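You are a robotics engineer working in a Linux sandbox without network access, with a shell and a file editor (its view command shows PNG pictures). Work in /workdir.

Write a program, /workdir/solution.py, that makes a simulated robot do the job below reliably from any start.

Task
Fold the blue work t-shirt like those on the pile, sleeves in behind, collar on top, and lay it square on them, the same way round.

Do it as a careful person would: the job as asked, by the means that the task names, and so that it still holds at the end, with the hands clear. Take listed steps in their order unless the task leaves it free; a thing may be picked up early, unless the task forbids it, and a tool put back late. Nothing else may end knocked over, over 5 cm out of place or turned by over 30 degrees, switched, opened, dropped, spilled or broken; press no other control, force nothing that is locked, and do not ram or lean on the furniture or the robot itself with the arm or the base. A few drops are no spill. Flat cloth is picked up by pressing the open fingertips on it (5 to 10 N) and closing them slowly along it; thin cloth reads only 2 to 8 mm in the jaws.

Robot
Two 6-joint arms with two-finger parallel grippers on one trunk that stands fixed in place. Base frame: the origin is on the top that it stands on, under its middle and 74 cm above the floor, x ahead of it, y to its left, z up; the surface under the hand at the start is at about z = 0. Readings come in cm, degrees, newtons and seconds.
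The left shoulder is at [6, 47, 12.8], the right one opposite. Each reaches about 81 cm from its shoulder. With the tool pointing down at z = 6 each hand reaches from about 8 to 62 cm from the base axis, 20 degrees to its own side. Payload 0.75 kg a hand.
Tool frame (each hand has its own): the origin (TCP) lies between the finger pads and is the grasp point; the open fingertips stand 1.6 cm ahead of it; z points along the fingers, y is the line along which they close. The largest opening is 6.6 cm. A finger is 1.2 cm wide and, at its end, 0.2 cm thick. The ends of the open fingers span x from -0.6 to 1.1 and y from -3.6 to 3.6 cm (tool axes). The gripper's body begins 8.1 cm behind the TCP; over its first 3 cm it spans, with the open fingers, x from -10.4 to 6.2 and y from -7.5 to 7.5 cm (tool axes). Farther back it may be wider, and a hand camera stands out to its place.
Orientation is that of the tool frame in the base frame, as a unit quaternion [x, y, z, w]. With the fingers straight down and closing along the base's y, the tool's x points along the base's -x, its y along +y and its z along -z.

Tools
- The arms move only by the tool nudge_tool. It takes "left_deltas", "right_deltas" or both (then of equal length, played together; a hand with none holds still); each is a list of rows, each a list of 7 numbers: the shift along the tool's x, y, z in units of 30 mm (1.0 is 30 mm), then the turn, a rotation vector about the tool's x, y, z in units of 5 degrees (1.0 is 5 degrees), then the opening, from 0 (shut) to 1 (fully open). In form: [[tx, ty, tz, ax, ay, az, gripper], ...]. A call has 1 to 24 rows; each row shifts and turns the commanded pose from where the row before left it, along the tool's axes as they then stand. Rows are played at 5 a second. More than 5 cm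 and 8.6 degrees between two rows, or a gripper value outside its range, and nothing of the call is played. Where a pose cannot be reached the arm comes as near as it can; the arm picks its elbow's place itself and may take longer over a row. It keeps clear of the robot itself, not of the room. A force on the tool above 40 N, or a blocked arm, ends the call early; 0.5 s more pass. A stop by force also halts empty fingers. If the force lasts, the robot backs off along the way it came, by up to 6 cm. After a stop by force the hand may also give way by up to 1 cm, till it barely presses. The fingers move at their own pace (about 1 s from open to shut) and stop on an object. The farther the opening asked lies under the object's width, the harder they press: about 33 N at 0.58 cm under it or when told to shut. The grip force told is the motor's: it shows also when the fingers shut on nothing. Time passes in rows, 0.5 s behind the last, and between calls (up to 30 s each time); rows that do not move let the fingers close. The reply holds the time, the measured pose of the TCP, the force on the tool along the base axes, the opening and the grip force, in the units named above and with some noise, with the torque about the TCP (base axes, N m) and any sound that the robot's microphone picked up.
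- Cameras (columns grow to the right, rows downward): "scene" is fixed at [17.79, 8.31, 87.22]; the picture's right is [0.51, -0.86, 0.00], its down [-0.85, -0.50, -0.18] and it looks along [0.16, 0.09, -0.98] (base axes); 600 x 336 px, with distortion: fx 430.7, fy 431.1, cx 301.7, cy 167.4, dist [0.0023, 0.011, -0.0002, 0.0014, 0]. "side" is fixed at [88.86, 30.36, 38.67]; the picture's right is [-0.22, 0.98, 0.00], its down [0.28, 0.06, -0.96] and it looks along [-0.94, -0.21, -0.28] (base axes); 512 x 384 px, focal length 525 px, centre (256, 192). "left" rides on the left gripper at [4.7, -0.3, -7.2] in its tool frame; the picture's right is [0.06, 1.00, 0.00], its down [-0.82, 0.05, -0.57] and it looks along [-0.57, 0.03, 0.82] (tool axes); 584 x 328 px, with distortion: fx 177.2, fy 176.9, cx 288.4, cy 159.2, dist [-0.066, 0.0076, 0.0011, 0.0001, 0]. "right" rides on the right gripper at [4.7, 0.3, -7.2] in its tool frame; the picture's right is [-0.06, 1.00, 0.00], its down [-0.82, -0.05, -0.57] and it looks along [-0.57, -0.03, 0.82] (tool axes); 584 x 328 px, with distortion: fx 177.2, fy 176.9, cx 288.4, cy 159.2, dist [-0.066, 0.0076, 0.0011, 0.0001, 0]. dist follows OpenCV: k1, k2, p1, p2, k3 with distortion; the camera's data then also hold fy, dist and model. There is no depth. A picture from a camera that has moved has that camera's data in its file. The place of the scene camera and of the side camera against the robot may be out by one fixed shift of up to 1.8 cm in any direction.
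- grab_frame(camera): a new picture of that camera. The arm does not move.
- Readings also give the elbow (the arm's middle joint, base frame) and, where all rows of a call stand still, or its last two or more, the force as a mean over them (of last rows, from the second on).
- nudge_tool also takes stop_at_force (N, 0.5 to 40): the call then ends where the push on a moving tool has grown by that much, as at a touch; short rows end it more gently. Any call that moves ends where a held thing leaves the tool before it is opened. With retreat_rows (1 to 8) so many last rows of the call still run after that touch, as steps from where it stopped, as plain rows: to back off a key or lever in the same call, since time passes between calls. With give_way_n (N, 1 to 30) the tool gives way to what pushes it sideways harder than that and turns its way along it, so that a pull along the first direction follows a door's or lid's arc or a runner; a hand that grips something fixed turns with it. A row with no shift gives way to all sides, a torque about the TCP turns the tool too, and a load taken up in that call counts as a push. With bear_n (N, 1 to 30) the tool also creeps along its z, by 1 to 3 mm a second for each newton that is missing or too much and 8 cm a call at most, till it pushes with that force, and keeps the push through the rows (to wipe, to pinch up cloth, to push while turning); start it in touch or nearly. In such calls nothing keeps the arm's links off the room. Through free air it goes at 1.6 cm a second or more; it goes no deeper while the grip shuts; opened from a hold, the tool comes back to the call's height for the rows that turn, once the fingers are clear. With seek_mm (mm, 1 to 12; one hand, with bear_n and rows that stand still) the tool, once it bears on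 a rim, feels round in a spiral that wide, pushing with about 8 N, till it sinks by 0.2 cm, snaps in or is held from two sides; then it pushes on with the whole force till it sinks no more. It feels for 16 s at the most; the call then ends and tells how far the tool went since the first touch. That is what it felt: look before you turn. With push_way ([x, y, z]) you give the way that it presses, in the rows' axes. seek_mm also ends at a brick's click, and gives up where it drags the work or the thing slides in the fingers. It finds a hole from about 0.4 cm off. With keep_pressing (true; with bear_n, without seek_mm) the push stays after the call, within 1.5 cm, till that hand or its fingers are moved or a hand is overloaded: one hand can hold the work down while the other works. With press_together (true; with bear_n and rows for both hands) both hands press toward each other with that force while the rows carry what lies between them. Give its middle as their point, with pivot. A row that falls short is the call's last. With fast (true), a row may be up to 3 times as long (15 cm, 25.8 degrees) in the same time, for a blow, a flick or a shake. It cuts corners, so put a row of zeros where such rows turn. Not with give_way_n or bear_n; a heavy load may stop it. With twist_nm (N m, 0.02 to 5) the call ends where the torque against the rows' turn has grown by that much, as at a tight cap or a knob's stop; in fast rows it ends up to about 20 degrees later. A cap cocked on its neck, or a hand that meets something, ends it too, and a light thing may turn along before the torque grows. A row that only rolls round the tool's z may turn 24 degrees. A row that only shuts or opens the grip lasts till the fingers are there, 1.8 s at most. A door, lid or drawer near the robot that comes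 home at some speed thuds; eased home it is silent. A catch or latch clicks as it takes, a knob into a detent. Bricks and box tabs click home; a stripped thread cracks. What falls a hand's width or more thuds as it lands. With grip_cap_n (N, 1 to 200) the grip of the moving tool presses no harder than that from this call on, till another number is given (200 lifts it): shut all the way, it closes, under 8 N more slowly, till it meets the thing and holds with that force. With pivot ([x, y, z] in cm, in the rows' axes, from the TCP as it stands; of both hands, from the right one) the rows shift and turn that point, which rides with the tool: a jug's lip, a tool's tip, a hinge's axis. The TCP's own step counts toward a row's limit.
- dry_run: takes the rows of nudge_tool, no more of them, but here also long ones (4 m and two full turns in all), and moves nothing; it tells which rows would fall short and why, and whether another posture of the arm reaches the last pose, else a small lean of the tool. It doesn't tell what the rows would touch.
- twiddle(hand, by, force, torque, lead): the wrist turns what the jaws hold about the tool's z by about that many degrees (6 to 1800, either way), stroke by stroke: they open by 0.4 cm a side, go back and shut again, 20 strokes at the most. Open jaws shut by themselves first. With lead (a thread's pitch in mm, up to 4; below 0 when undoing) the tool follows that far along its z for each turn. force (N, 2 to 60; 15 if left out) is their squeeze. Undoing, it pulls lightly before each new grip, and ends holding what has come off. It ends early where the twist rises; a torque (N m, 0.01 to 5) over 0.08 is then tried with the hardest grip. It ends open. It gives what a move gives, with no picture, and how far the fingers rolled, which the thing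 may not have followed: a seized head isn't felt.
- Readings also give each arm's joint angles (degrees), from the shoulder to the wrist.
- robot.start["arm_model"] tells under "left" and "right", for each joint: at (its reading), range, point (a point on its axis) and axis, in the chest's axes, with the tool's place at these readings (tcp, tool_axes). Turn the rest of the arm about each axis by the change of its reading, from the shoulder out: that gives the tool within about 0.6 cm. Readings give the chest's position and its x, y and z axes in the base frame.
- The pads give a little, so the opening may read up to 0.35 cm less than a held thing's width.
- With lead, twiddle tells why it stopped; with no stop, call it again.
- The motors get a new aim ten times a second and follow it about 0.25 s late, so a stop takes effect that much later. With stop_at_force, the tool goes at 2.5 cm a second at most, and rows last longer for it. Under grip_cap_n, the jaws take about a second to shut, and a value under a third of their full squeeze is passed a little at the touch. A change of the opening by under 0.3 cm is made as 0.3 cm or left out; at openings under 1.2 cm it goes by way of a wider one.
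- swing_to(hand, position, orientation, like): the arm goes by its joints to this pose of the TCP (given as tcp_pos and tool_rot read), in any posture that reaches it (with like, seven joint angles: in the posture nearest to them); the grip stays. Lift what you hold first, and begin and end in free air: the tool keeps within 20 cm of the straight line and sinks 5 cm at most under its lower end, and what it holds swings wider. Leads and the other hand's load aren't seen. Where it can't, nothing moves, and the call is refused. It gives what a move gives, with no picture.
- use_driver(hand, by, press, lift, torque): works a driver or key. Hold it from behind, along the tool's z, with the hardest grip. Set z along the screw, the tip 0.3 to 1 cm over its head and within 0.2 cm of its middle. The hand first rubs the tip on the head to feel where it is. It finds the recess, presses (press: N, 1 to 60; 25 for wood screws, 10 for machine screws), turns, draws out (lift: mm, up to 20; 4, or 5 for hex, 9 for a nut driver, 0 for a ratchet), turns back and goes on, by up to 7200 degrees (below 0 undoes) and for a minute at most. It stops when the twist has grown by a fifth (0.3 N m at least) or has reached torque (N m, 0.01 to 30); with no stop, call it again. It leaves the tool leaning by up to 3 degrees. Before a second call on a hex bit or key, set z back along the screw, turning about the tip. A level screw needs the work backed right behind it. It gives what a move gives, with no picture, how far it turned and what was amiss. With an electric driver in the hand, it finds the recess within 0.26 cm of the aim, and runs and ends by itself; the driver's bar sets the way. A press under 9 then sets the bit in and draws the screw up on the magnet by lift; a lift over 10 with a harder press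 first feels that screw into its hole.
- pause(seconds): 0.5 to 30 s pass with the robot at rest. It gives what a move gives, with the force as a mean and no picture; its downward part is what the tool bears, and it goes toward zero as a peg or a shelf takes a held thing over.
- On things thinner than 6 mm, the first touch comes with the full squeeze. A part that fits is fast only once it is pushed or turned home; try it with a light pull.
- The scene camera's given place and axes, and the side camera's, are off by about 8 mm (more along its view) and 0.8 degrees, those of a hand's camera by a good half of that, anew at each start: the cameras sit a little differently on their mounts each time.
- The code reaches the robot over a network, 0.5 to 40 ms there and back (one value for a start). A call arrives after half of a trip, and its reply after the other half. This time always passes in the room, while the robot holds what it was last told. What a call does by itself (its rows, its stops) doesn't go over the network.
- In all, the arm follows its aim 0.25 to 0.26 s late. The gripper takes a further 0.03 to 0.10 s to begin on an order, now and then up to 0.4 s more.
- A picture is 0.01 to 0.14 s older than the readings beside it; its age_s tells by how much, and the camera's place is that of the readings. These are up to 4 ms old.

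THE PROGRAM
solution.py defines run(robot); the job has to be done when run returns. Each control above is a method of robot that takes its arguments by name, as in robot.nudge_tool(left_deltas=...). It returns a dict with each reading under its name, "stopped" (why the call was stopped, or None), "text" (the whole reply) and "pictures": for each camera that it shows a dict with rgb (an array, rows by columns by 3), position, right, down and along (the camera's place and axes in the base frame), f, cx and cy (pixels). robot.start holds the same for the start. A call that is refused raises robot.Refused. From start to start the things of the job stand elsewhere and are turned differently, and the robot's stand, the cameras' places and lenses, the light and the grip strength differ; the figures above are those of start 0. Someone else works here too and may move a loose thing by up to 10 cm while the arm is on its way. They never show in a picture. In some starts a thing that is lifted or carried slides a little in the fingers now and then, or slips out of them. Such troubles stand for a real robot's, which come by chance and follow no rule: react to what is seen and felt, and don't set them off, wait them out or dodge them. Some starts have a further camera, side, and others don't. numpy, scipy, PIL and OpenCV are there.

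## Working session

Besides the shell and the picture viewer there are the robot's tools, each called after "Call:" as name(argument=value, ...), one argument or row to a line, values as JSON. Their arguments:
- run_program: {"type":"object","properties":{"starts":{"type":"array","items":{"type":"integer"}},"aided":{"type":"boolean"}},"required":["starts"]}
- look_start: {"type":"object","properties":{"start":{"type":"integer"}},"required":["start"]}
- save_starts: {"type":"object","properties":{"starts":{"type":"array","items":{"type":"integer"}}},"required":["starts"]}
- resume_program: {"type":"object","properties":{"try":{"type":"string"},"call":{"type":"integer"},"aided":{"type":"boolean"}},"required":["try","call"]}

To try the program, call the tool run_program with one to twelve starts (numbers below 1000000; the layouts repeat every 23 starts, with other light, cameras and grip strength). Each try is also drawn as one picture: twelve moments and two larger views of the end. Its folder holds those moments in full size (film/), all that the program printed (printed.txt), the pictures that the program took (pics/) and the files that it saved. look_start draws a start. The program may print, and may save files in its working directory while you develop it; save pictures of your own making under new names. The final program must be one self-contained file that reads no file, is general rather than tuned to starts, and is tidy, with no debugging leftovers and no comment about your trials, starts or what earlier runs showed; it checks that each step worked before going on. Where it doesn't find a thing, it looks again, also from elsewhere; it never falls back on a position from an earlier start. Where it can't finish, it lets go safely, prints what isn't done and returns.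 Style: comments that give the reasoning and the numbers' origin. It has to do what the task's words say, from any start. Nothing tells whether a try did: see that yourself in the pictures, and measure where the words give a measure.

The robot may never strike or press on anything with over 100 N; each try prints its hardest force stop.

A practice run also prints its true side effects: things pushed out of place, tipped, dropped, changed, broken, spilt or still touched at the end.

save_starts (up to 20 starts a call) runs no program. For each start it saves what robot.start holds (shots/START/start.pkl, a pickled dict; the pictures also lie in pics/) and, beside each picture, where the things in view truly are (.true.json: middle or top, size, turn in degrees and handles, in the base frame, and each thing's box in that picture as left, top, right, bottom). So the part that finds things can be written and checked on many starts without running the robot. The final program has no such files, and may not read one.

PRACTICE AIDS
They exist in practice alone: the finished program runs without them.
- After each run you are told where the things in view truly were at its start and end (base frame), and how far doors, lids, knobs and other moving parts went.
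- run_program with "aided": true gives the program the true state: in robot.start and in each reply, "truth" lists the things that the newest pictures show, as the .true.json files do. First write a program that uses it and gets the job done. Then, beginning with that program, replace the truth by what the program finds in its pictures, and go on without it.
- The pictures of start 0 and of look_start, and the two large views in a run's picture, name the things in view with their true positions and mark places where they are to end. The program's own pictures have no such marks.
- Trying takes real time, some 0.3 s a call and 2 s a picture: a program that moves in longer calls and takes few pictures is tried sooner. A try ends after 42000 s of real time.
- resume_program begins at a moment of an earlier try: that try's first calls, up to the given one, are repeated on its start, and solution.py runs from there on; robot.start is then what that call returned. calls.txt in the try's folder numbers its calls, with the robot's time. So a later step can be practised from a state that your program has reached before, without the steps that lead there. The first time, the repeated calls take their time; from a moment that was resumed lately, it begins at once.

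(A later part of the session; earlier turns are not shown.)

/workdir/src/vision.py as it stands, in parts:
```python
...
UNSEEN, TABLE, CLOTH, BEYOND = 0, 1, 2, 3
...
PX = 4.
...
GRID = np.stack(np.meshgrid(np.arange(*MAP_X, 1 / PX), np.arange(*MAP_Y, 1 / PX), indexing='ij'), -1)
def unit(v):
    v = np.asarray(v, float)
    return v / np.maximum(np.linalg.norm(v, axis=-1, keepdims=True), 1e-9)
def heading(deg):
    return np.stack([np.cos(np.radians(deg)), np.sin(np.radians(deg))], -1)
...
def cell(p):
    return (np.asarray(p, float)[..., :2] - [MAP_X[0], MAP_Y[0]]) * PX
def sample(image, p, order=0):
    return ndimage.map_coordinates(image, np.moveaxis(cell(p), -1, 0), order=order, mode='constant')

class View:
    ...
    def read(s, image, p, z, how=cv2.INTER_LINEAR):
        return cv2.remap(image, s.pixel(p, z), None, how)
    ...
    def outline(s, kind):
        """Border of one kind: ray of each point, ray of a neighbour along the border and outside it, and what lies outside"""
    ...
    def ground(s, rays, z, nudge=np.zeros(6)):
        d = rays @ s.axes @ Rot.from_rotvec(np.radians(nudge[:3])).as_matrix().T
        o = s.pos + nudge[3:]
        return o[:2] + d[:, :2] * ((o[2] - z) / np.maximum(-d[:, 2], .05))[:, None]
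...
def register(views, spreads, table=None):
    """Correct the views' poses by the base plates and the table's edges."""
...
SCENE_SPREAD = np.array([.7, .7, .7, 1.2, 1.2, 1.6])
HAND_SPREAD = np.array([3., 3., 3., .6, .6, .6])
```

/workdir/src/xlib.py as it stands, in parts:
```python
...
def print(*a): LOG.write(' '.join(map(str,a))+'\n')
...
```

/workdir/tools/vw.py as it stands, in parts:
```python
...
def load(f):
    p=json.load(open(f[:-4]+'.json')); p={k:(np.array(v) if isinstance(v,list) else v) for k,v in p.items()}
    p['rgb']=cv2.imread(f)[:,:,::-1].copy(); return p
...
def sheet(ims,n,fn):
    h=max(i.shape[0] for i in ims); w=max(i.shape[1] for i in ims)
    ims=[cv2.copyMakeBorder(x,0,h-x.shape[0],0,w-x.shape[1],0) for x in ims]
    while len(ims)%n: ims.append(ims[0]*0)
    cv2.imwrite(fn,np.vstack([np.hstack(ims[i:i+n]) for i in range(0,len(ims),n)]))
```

```bash
cd /workdir; python - <<'E'
import json,glob,pickle,numpy as np
for s in range(23):
    T={}
    for f in glob.glob(f'shots/{s}/pics/*.true.json'):
        for t in json.load(open(f))['things']:
            if t['name'].startswith('blue'): T['h']=t
            elif t['name'].startswith('folded') and t['centre'][2]>4: T['p']=t
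            elif not t['name'].startswith('folded'): T[t['name']]=t['centre']
    st=pickle.load(open(f'shots/{s}/start.pkl','rb'))
    p=T.pop('p',None); h=T.pop('h')
    print(s,'pile',p and (p['centre'][:2],p['yaw']),'heap',h['centre'][:2],'K1',h['own_corners'][1][:2],'L',np.round(st['left_tcp_pos']).astype(int).tolist(),'R',np.round(st['right_tcp_pos']).astype(int).tolist(),T)
E
```

```text
0 pile ([36.8, 60.7], 93.0) heap [41.1, 7.0] K1 [48.7, 18.9] L [38, 36, 25] R [28, -5, 29] {}
1 pile ([33.1, 23.7], 82.0) heap [34.8, -17.4] K1 [34.0, -3.2] L [30, 47, 32] R [33, -41, 33] {}
2 pile ([30.1, -15.1], -106.0) heap [21.3, 22.8] K1 [13.4, 11.1] L [39, 42, 30] R [40, -47, 20] {}
3 pile ([31.0, -23.1], -101.0) heap [23.5, 16.2] K1 [17.5, 3.4] L [29, 38, 32] R [40, -47, 20] {}
4 pile ([37.0, 54.0], 95.0) heap [40.3, 4.9] K1 [41.9, 18.9] L [31, 16, 25] R [32, -15, 27] {}
5 pile ([31.1, 20.2], 78.0) heap [39.6, -20.9] K1 [46.3, -8.4] L [40, 47, 20] R [27, -32, 36] {}
6 pile None heap [27.3, 21.1] K1 [36.7, 31.7] L [26, 33, 37] R [40, -47, 20] {}
7 pile ([35.5, 34.5], 102.0) heap [35.7, -14.6] K1 [35.9, -0.4] L [28, 7, 27] R [30, -18, 25] {}
8 pile ([28.7, 15.9], 82.0) heap [28.5, -20.9] K1 [34.8, -8.3] L [30, 47, 33] R [34, -46, 33] {}
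9 pile ([30.0, 20.6], 73.0) heap [36.6, -12.4] K1 [39.0, 1.5] L [30, 47, 32] R [26, -33, 33] {}
10 pile ([35.8, 28.4], 88.0) heap [39.1, -16.7] K1 [45.5, -4.1] L [30, 47, 33] R [29, -39, 34] {}
11 pile ([28.6, 17.7], 85.0) heap [38.2, -12.9] K1 [39.0, 1.2] L [30, 47, 31] R [26, -37, 32] {}
12 pile ([27.1, -13.5], -92.0) heap [24.9, 26.9] K1 [25.1, 12.8] L [28, 41, 37] R [40, -47, 20] {}
13 pile ([34.8, 21.8], 102.0) heap [40.6, -16.0] K1 [41.3, -1.9] L [30, 47, 33] R [35, -49, 33] {}
14 pile ([28.6, -18.3], -93.0) heap [22.0, 23.3] K1 [17.1, 10.1] L [31, 39, 32] R [40, -47, 20] {}
15 pile ([30.6, 16.7], 99.0) heap [36.2, -24.2] K1 [36.1, -10.0] L [40, 47, 29] R [29, -42, 30] {}
16 pile ([36.4, 63.4], 89.0) heap [35.9, 14.9] K1 [37.2, 28.9] L [31, 28, 31] R [28, -5, 27] {}
17 pile ([31.7, 23.7], 98.0) heap [39.8, -12.8] K1 [46.6, -0.4] L [40, 47, 31] R [32, -39, 31] {}
18 pile ([24.9, -21.7], -94.0) heap [23.9, 25.2] K1 [22.2, 11.2] L [27, 32, 35] R [40, -47, 20] {}
19 pile ([27.6, -17.6], -92.0) heap [23.8, 19.5] K1 [14.3, 9.0] L [28, 31, 32] R [40, -47, 20] {}
20 pile ([30.9, 23.5], 102.0) heap [32.1, -16.7] K1 [34.6, -2.8] L [40, 47, 28] R [35, -36, 28] {}
21 pile ([35.9, 62.8], 97.0) heap [29.8, 10.6] K1 [37.9, 22.2] L [33, 25, 28] R [29, -4, 25] {}
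22 pile ([33.9, 20.2], 77.0) heap [34.6, -17.4] K1 [33.6, -3.2] L [40, 47, 30] R [26, -37, 30] {}
```

```bash
cd /workdir; cat > src/sight.py <<'E'
from vision import *

class Outline:
    """A closed pattern outline as points 1 cm apart with outward normals. Axes: across the shirt, and toward its collar."""
    def __init__(s, half):
        half = np.array(half, float) * [1, -1]
        s.corners = np.r_[half, half[::-1] * [-1, 1]]
        points, normals = [], []
        for a, b in zip(s.corners, np.roll(s.corners, -1, 0)):
            n = int(round(np.linalg.norm(b - a)))
            points += [a + (b - a) * (k + .5) / n for k in range(n)]
            normals += [unit(b - a)[::-1] * [-1, 1]] * n
        s.points, s.normals = np.array(points), np.array(normals)
        s.u, s.v = s.points[:, 0], -s.points[:, 1]

TOP = [(0, 1.8), (4, 1.4), (7.3, 0), (8.8, 1.6)]
LENGTH, HALF_BODY, HALF_FOLDED, FOLDED_LENGTH = 65., 23.5, 14., 35.4
SHIRT = Outline(TOP + [(20.3, 6), (36.5, 17), (28, 28.5), (23.7, 25.5), (HALF_BODY, LENGTH)])
STRIP = Outline(TOP + [(HALF_FOLDED, 3.7), (HALF_FOLDED, LENGTH)])
PILE = Outline(np.array(TOP + [(HALF_FOLDED, 4.2), (13.2, FOLDED_LENGTH)]) - [0, FOLDED_LENGTH / 2])
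PILE_TOP = 5.9

def turned(p, deg):
    c, s = heading(deg)
    return np.asarray(p, float) @ np.array([[c, s], [-s, c]])
def placed(pose, p):
    return turned(p, pose[2]) + pose[:2]
def local(pose, p):
    return turned(np.asarray(p, float) - pose[:2], -pose[2])
def spot(pose, u, v):
    return placed(pose, [u, -v])
def wrap(deg, turn=360):
    return (deg + turn / 2) % turn - turn / 2
def signed_distance(mask):
    inside, outside = (cv2.distanceTransform(m.astype(np.uint8), cv2.DIST_L2, 5) for m in (mask, ~mask))
    return cv2.GaussianBlur(np.where(mask, .5 - inside, outside - .5) / PX, (0, 0), 1.)
def filled(polygon):
    mask = np.zeros(GRID.shape[:2], np.uint8)
    cv2.fillPoly(mask, [np.round(cell(polygon)[:, ::-1] * 16).astype(np.int32)], 1, shift=4)
    return mask > 0
PILE_DISTANCE = signed_distance(filled(PILE.corners + [25, 0]))
def from_pile(pose, p):
    q = cell(local(pose, p) + [25, 0])
    return ndimage.map_coordinates(PILE_DISTANCE, np.moveaxis(q, -1, 0), order=1, mode='nearest')

class Plan:
    """The cloth at one height, seen from above and merged from all views."""
    def __init__(s, views, table, z=.4, pile=None, hanging=False):
        s.views = views
        vote, weight, free = (np.zeros(GRID.shape[:2], np.float32) for _ in range(3))
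        s.rgb, colour_weight = np.zeros((*GRID.shape[:2], 3), np.float32), vote + 1e-6
        for v in views:
            says = cv2.GaussianBlur(np.float32([0, -1, 1, -1])[v.label], (0, 0), .7)
            says = v.read(says, GRID, z)
            if pile is not None:
                rim = placed(pile, PILE.corners * 1.1)
                shadow = np.r_[rim, v.pos[:2] + (rim - v.pos[:2]) * v.pos[2] / (v.pos[2] - PILE_TOP - 1)]
                says[filled(cv2.convexHull(shadow.astype(np.float32))[:, 0])] = 0
            sharp = (v.focal[0] * v.pos[2] / (((GRID - v.pos[:2])**2).sum(-1) + v.pos[2]**2))**3
            vote, weight, free = vote + says * sharp, weight + np.abs(says) * sharp, np.minimum(free, says)
            s.rgb += v.read(v.rgb, GRID, z) * (np.abs(says) * sharp)[..., None]
            colour_weight += np.abs(says) * sharp
        s.rgb /= colour_weight[..., None]
        far, near, left, right = np.nan_to_num(table, nan=99) - .7
        x, y = GRID[..., 0], GRID[..., 1]
        top = (x < min(far, 70)) & (x > -min(near, 12)) & (y < left) & (y > -right) & (np.hypot(x, y) > 5)
        s.known = top & (weight > .3)
        cloth = s.known & (vote > 0)
        if hanging:
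            cloth &= free > -.5
        cloth = ndimage.binary_fill_holes(cv2.morphologyEx(cloth.astype(np.uint8), cv2.MORPH_OPEN, np.ones((3, 3), np.uint8)))
        parts, count = ndimage.label(cloth)
        sizes = np.bincount(parts.ravel(), minlength=2)[1:] / PX**2
        s.cloth = np.isin(parts, 1 + np.flatnonzero(sizes > max(15, .15 * sizes.max())))
        s.known |= s.cloth
        s.area = s.cloth.sum() / PX**2
        s.evidence = np.where(s.cloth, 1., np.where(s.known, -1., 0.)).astype(np.float32)
        nearest = ndimage.distance_transform_edt(~s.known, return_distances=False, return_indices=True)
        s.distance = signed_distance(s.cloth[tuple(nearest)])
        s.slope = np.gradient(cv2.GaussianBlur(s.distance, (0, 0), 2.), 1 / PX)
        s.trusted = cv2.erode(s.known.astype(np.uint8), np.ones((3, 3), np.uint8))

    def search(s, points, normals, turns, anchor=None, solid=None):
        """Pose at which cloth lies just inside the given outline points and none just outside."""
        step, reach = int(PX), int(np.linalg.norm(points, axis=1).max()) + 5
        coarse = cv2.GaussianBlur(s.evidence, (0, 0), 2.)[::step, ::step]
        best = -np.inf, None
        for turn in turns:
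            kernel = np.zeros((2 * reach + 1,) * 2, np.float32)
            for offset in (-3, -1.2, 1.2, 3):
                np.add.at(kernel, tuple(np.round(turned(points + offset * normals, turn) + reach).astype(int).T), -np.sign(offset) / 4 / len(points))
            if solid is not None:
                np.add.at(kernel, tuple(np.round(turned(solid, turn) + reach).astype(int).T), 1 / len(solid))
            score = cv2.filter2D(coarse, -1, kernel, borderType=cv2.BORDER_CONSTANT)
            if anchor is not None:
                point, at, slack = anchor
                score -= .1 * (np.linalg.norm(GRID[::step, ::step] + turned(point, turn) - at, axis=-1) / slack)**2
            i = np.unravel_index(score.argmax(), score.shape)
            if score[i] > best[0]:
                best = score[i], np.r_[GRID[::step, ::step][i], turn]
        return best[1]

    def fit(s, points, normals, pose, weights=1.):
        """Refine a pose; also gives the share of the points in view that lie within 1 cm of the cloth's edge."""
        pose, middle = np.array(pose, float), np.average(points, 0, np.ones(len(points)) * weights)
        for gate in (3, 3, 2, 2, 1.5, 1, 1, .7, .7, .7):
            p, n, pivot = placed(pose, points), turned(normals, pose[2]), placed(pose, middle)
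            miss, seen = sample(s.distance, p, 1), sample(s.trusted, p) * weights
            facing = (np.stack([sample(g, p, 1) for g in s.slope], -1) * n).sum(1) > .6
            w = seen * facing / (1 + (miss / gate)**2)**2
            arm = p - pivot
            J = np.c_[n, np.radians(arm[:, 0] * n[:, 1] - arm[:, 1] * n[:, 0])]
            move = np.linalg.solve(J.T @ (J * w[:, None]) + np.diag([.5, .5, .02]), -J.T @ (w * miss))
            pose[2] += move[2]
            pose[:2] = pivot + move[:2] - turned(middle, pose[2])
        return pose, float((seen * facing * (np.abs(miss) < 1)).sum() / max(seen.sum(), .6 * np.sum(np.ones(len(points)) * weights)))

    def fit_near(s, outline, pose, u, v, radius):
        return s.fit(outline.points, outline.normals, pose, np.exp(-(np.hypot(outline.u - u, outline.v - v) / radius)**4))

    def ink(s, within):
        """Places of the white and of the yellow lettering."""
        red, blue = s.rgb[..., 0], s.rgb[..., 2]
        inked = within & (red > 1.6 * np.median(red[within]))
        yellow = inked & (red > 1.15 * blue)
        return GRID[inked & (blue > 1.25 * np.median(blue[within]))], GRID[yellow]

def find_pile(views, table, guess=None, top=PILE_TOP):
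    plan = Plan(views, table, top)
    solid = np.mgrid[-12:12.1:2, -14:16.1:2].reshape(2, -1).T * [1, -1]
    if guess is None:
        pose = plan.search(PILE.points, PILE.normals, range(0, 360, 6), solid=solid)
        white, yellow = plan.ink(plan.cloth & (from_pile(pose, GRID) < -4))
        if len(white) and len(yellow) and local(pose, white.mean(0))[1] < local(pose, yellow.mean(0))[1]:
            pose[2] += 180
    else:
        pose = plan.search(PILE.points, PILE.normals, guess[2] + np.arange(-24, 25, 6), (np.zeros(2), guess[:2], 10), solid)
    for gate in (4, 2, 1.2):
        rims, weights = [], []
        for v in views:
            rays, _, _, beyond = v.edges[TABLE]
            p = np.stack([v.ground(rays, z) for z in np.linspace(.6, top - .4, 4)])
            ok = (np.abs(from_pile(pose, p).min(0)) < gate) & (beyond == CLOTH)
            rims.append(p[:, ok])
            weights.append(np.full(ok.sum(), v.focal[0] / np.linalg.norm(v.pos - [*pose[:2], 0]) / 5))
        rims, weights = np.concatenate(rims, 1), np.concatenate(weights)
        if len(weights) < 40:
            return None, 0.
        pose = least_squares(lambda q: from_pile(q, rims).min(0) * weights, pose, loss='cauchy', f_scale=.4, diff_step=1e-3, x_scale=[1, 1, 4]).x
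    pose[2] = wrap(pose[2])
    return pose, float(sample(plan.evidence, placed(pose, solid)).mean())
E
cat > tools/t_pile.py <<'E'
import sys,pickle,time; sys.path[:0]=['/workdir/src','/workdir/tools']
from sight import *
from vw import sheet
np.set_printoptions(precision=1,suppress=True,linewidth=200)
ims=[]
for s in (8,9,3,14,16,4,6,7):
    d=pickle.load(open(f'/workdir/runs/009_start{s}/survey.pkl','rb'))
    t=time.time()
    V=[View(d[1][1]['scene'],1),View(d[3][1]['left'],1),View(d[3][1]['right'],1)]
    tb=register(V,np.array([SCENE_SPREAD,HAND_SPREAD,HAND_SPREAD]))
    T=d[5][2]; tr=np.mean([[*T[k]['centre'][:2],T[k]['yaw']] for k in (0,1,2) if k in T],0)
    p,q=find_pile(V,tb)
    print(s,tb,p,round(q,2),'err',p-tr,'top',p[:2]-T[2]['centre'][:2],[find_pile([v],tb,p)[0]-p if find_pile([v],tb,p)[0] is not None else None for v in V],round(time.time()-t,1))
    pl=Plan(V,tb,pile=p)
    im=np.clip(pl.rgb*220,0,255).astype(np.uint8)[:,:,::-1].copy()
    im[np.abs(pl.distance)<.15]=(0,255,0)
    cv2.polylines(im,[cell(placed(p,PILE.corners))[:,::-1].astype(np.int32)],True,(0,0,255))
    for k in T['tee']['own_corners']: cv2.circle(im,tuple(cell(k)[::-1].astype(int).tolist()),2,(255,0,255),-1)
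    ims.append(im[::-1,::-1][30:380,60:720].copy())
sheet(ims,2,'/workdir/out/a.png')
E
python tools/t_pile.py
```

```text
8 [54.7  nan 65.   nan] [28.2 15.7 83.1] 1.0 err [ 0.1 -0.5  1.1] top [-0.5 -0.2] [array([-0. , -0.2,  0.1]), array([ 0.2,  0.6, -1.5]), array([-0.4,  1.3, -0.9])] 1.8
9 [59.1 18.9  nan  nan] [29.6 21.4 72.6] 0.99 err [ 0.   1.  -0.4] top [-0.4  0.8] [array([-0.5, -1.8,  0.3]), array([-0.7,  0.4, -0.3]), array([ 0.4, -4.7,  1.1])] 1.6
3 [nan  5. nan 75.] [  30.7  -22.8 -100.8] 1.0 err [-0.8  0.4  0.2] top [-0.3  0.3] [array([-0.2,  0.2,  0.2]), array([ 0.9, -1.4,  1.5]), array([ 0.4, -1. , -0.4])] 1.6
14 [ nan  5.   nan 64.8] [ 28.1 -18.1 -93.4] 1.0 err [-1.1  0.3 -0. ] top [-0.5  0.2] [array([0. , 0.1, 0.1]), array([ 1.6,  1.7, -0. ]), array([-0.5, -1.2,  1.1])] 1.8
16 [59.5  nan  nan 59.7] [35.9 63.5 90.3] 0.6 err [0.1 0.2 1. ] top [-0.5  0.1] [array([ 1.1, -2.2, -4. ]), array([-0. ,  0. , -0.2]), array([-1. , -3.9, -0.2])] 1.6
4 [59.1 19.   nan  nan] [36.1 54.1 93.3] 0.96 err [-0.4  0.7 -1.4] top [-0.9  0.1] [array([-0. , -0.9,  1.5]), array([0.1, 0.2, 1.5]), array([-1.5, -4.5, -5.4])] 1.6
6 [54.5  nan  nan 54.8] [30.3 70.1 83.9] 0.3 err [-0.1 -0.5  0.3] top [-0.6 -0.2] [array([ 0.1, -0.5, -2. ]), array([-0.2,  0.1,  1.1]), array([ 1.4, -3.3, -9.3])] 1.6
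7 [59.3 29.4  nan  nan] [ 34.8  34.3 101.6] 1.0 err [-0.3  0.2 -0. ] top [-0.7 -0.2] [array([ 0. , -0.1,  0.1]), array([ 0.1,  0.3, -0.3]), array([-1. ,  1.9, -0.9])] 1.6
```

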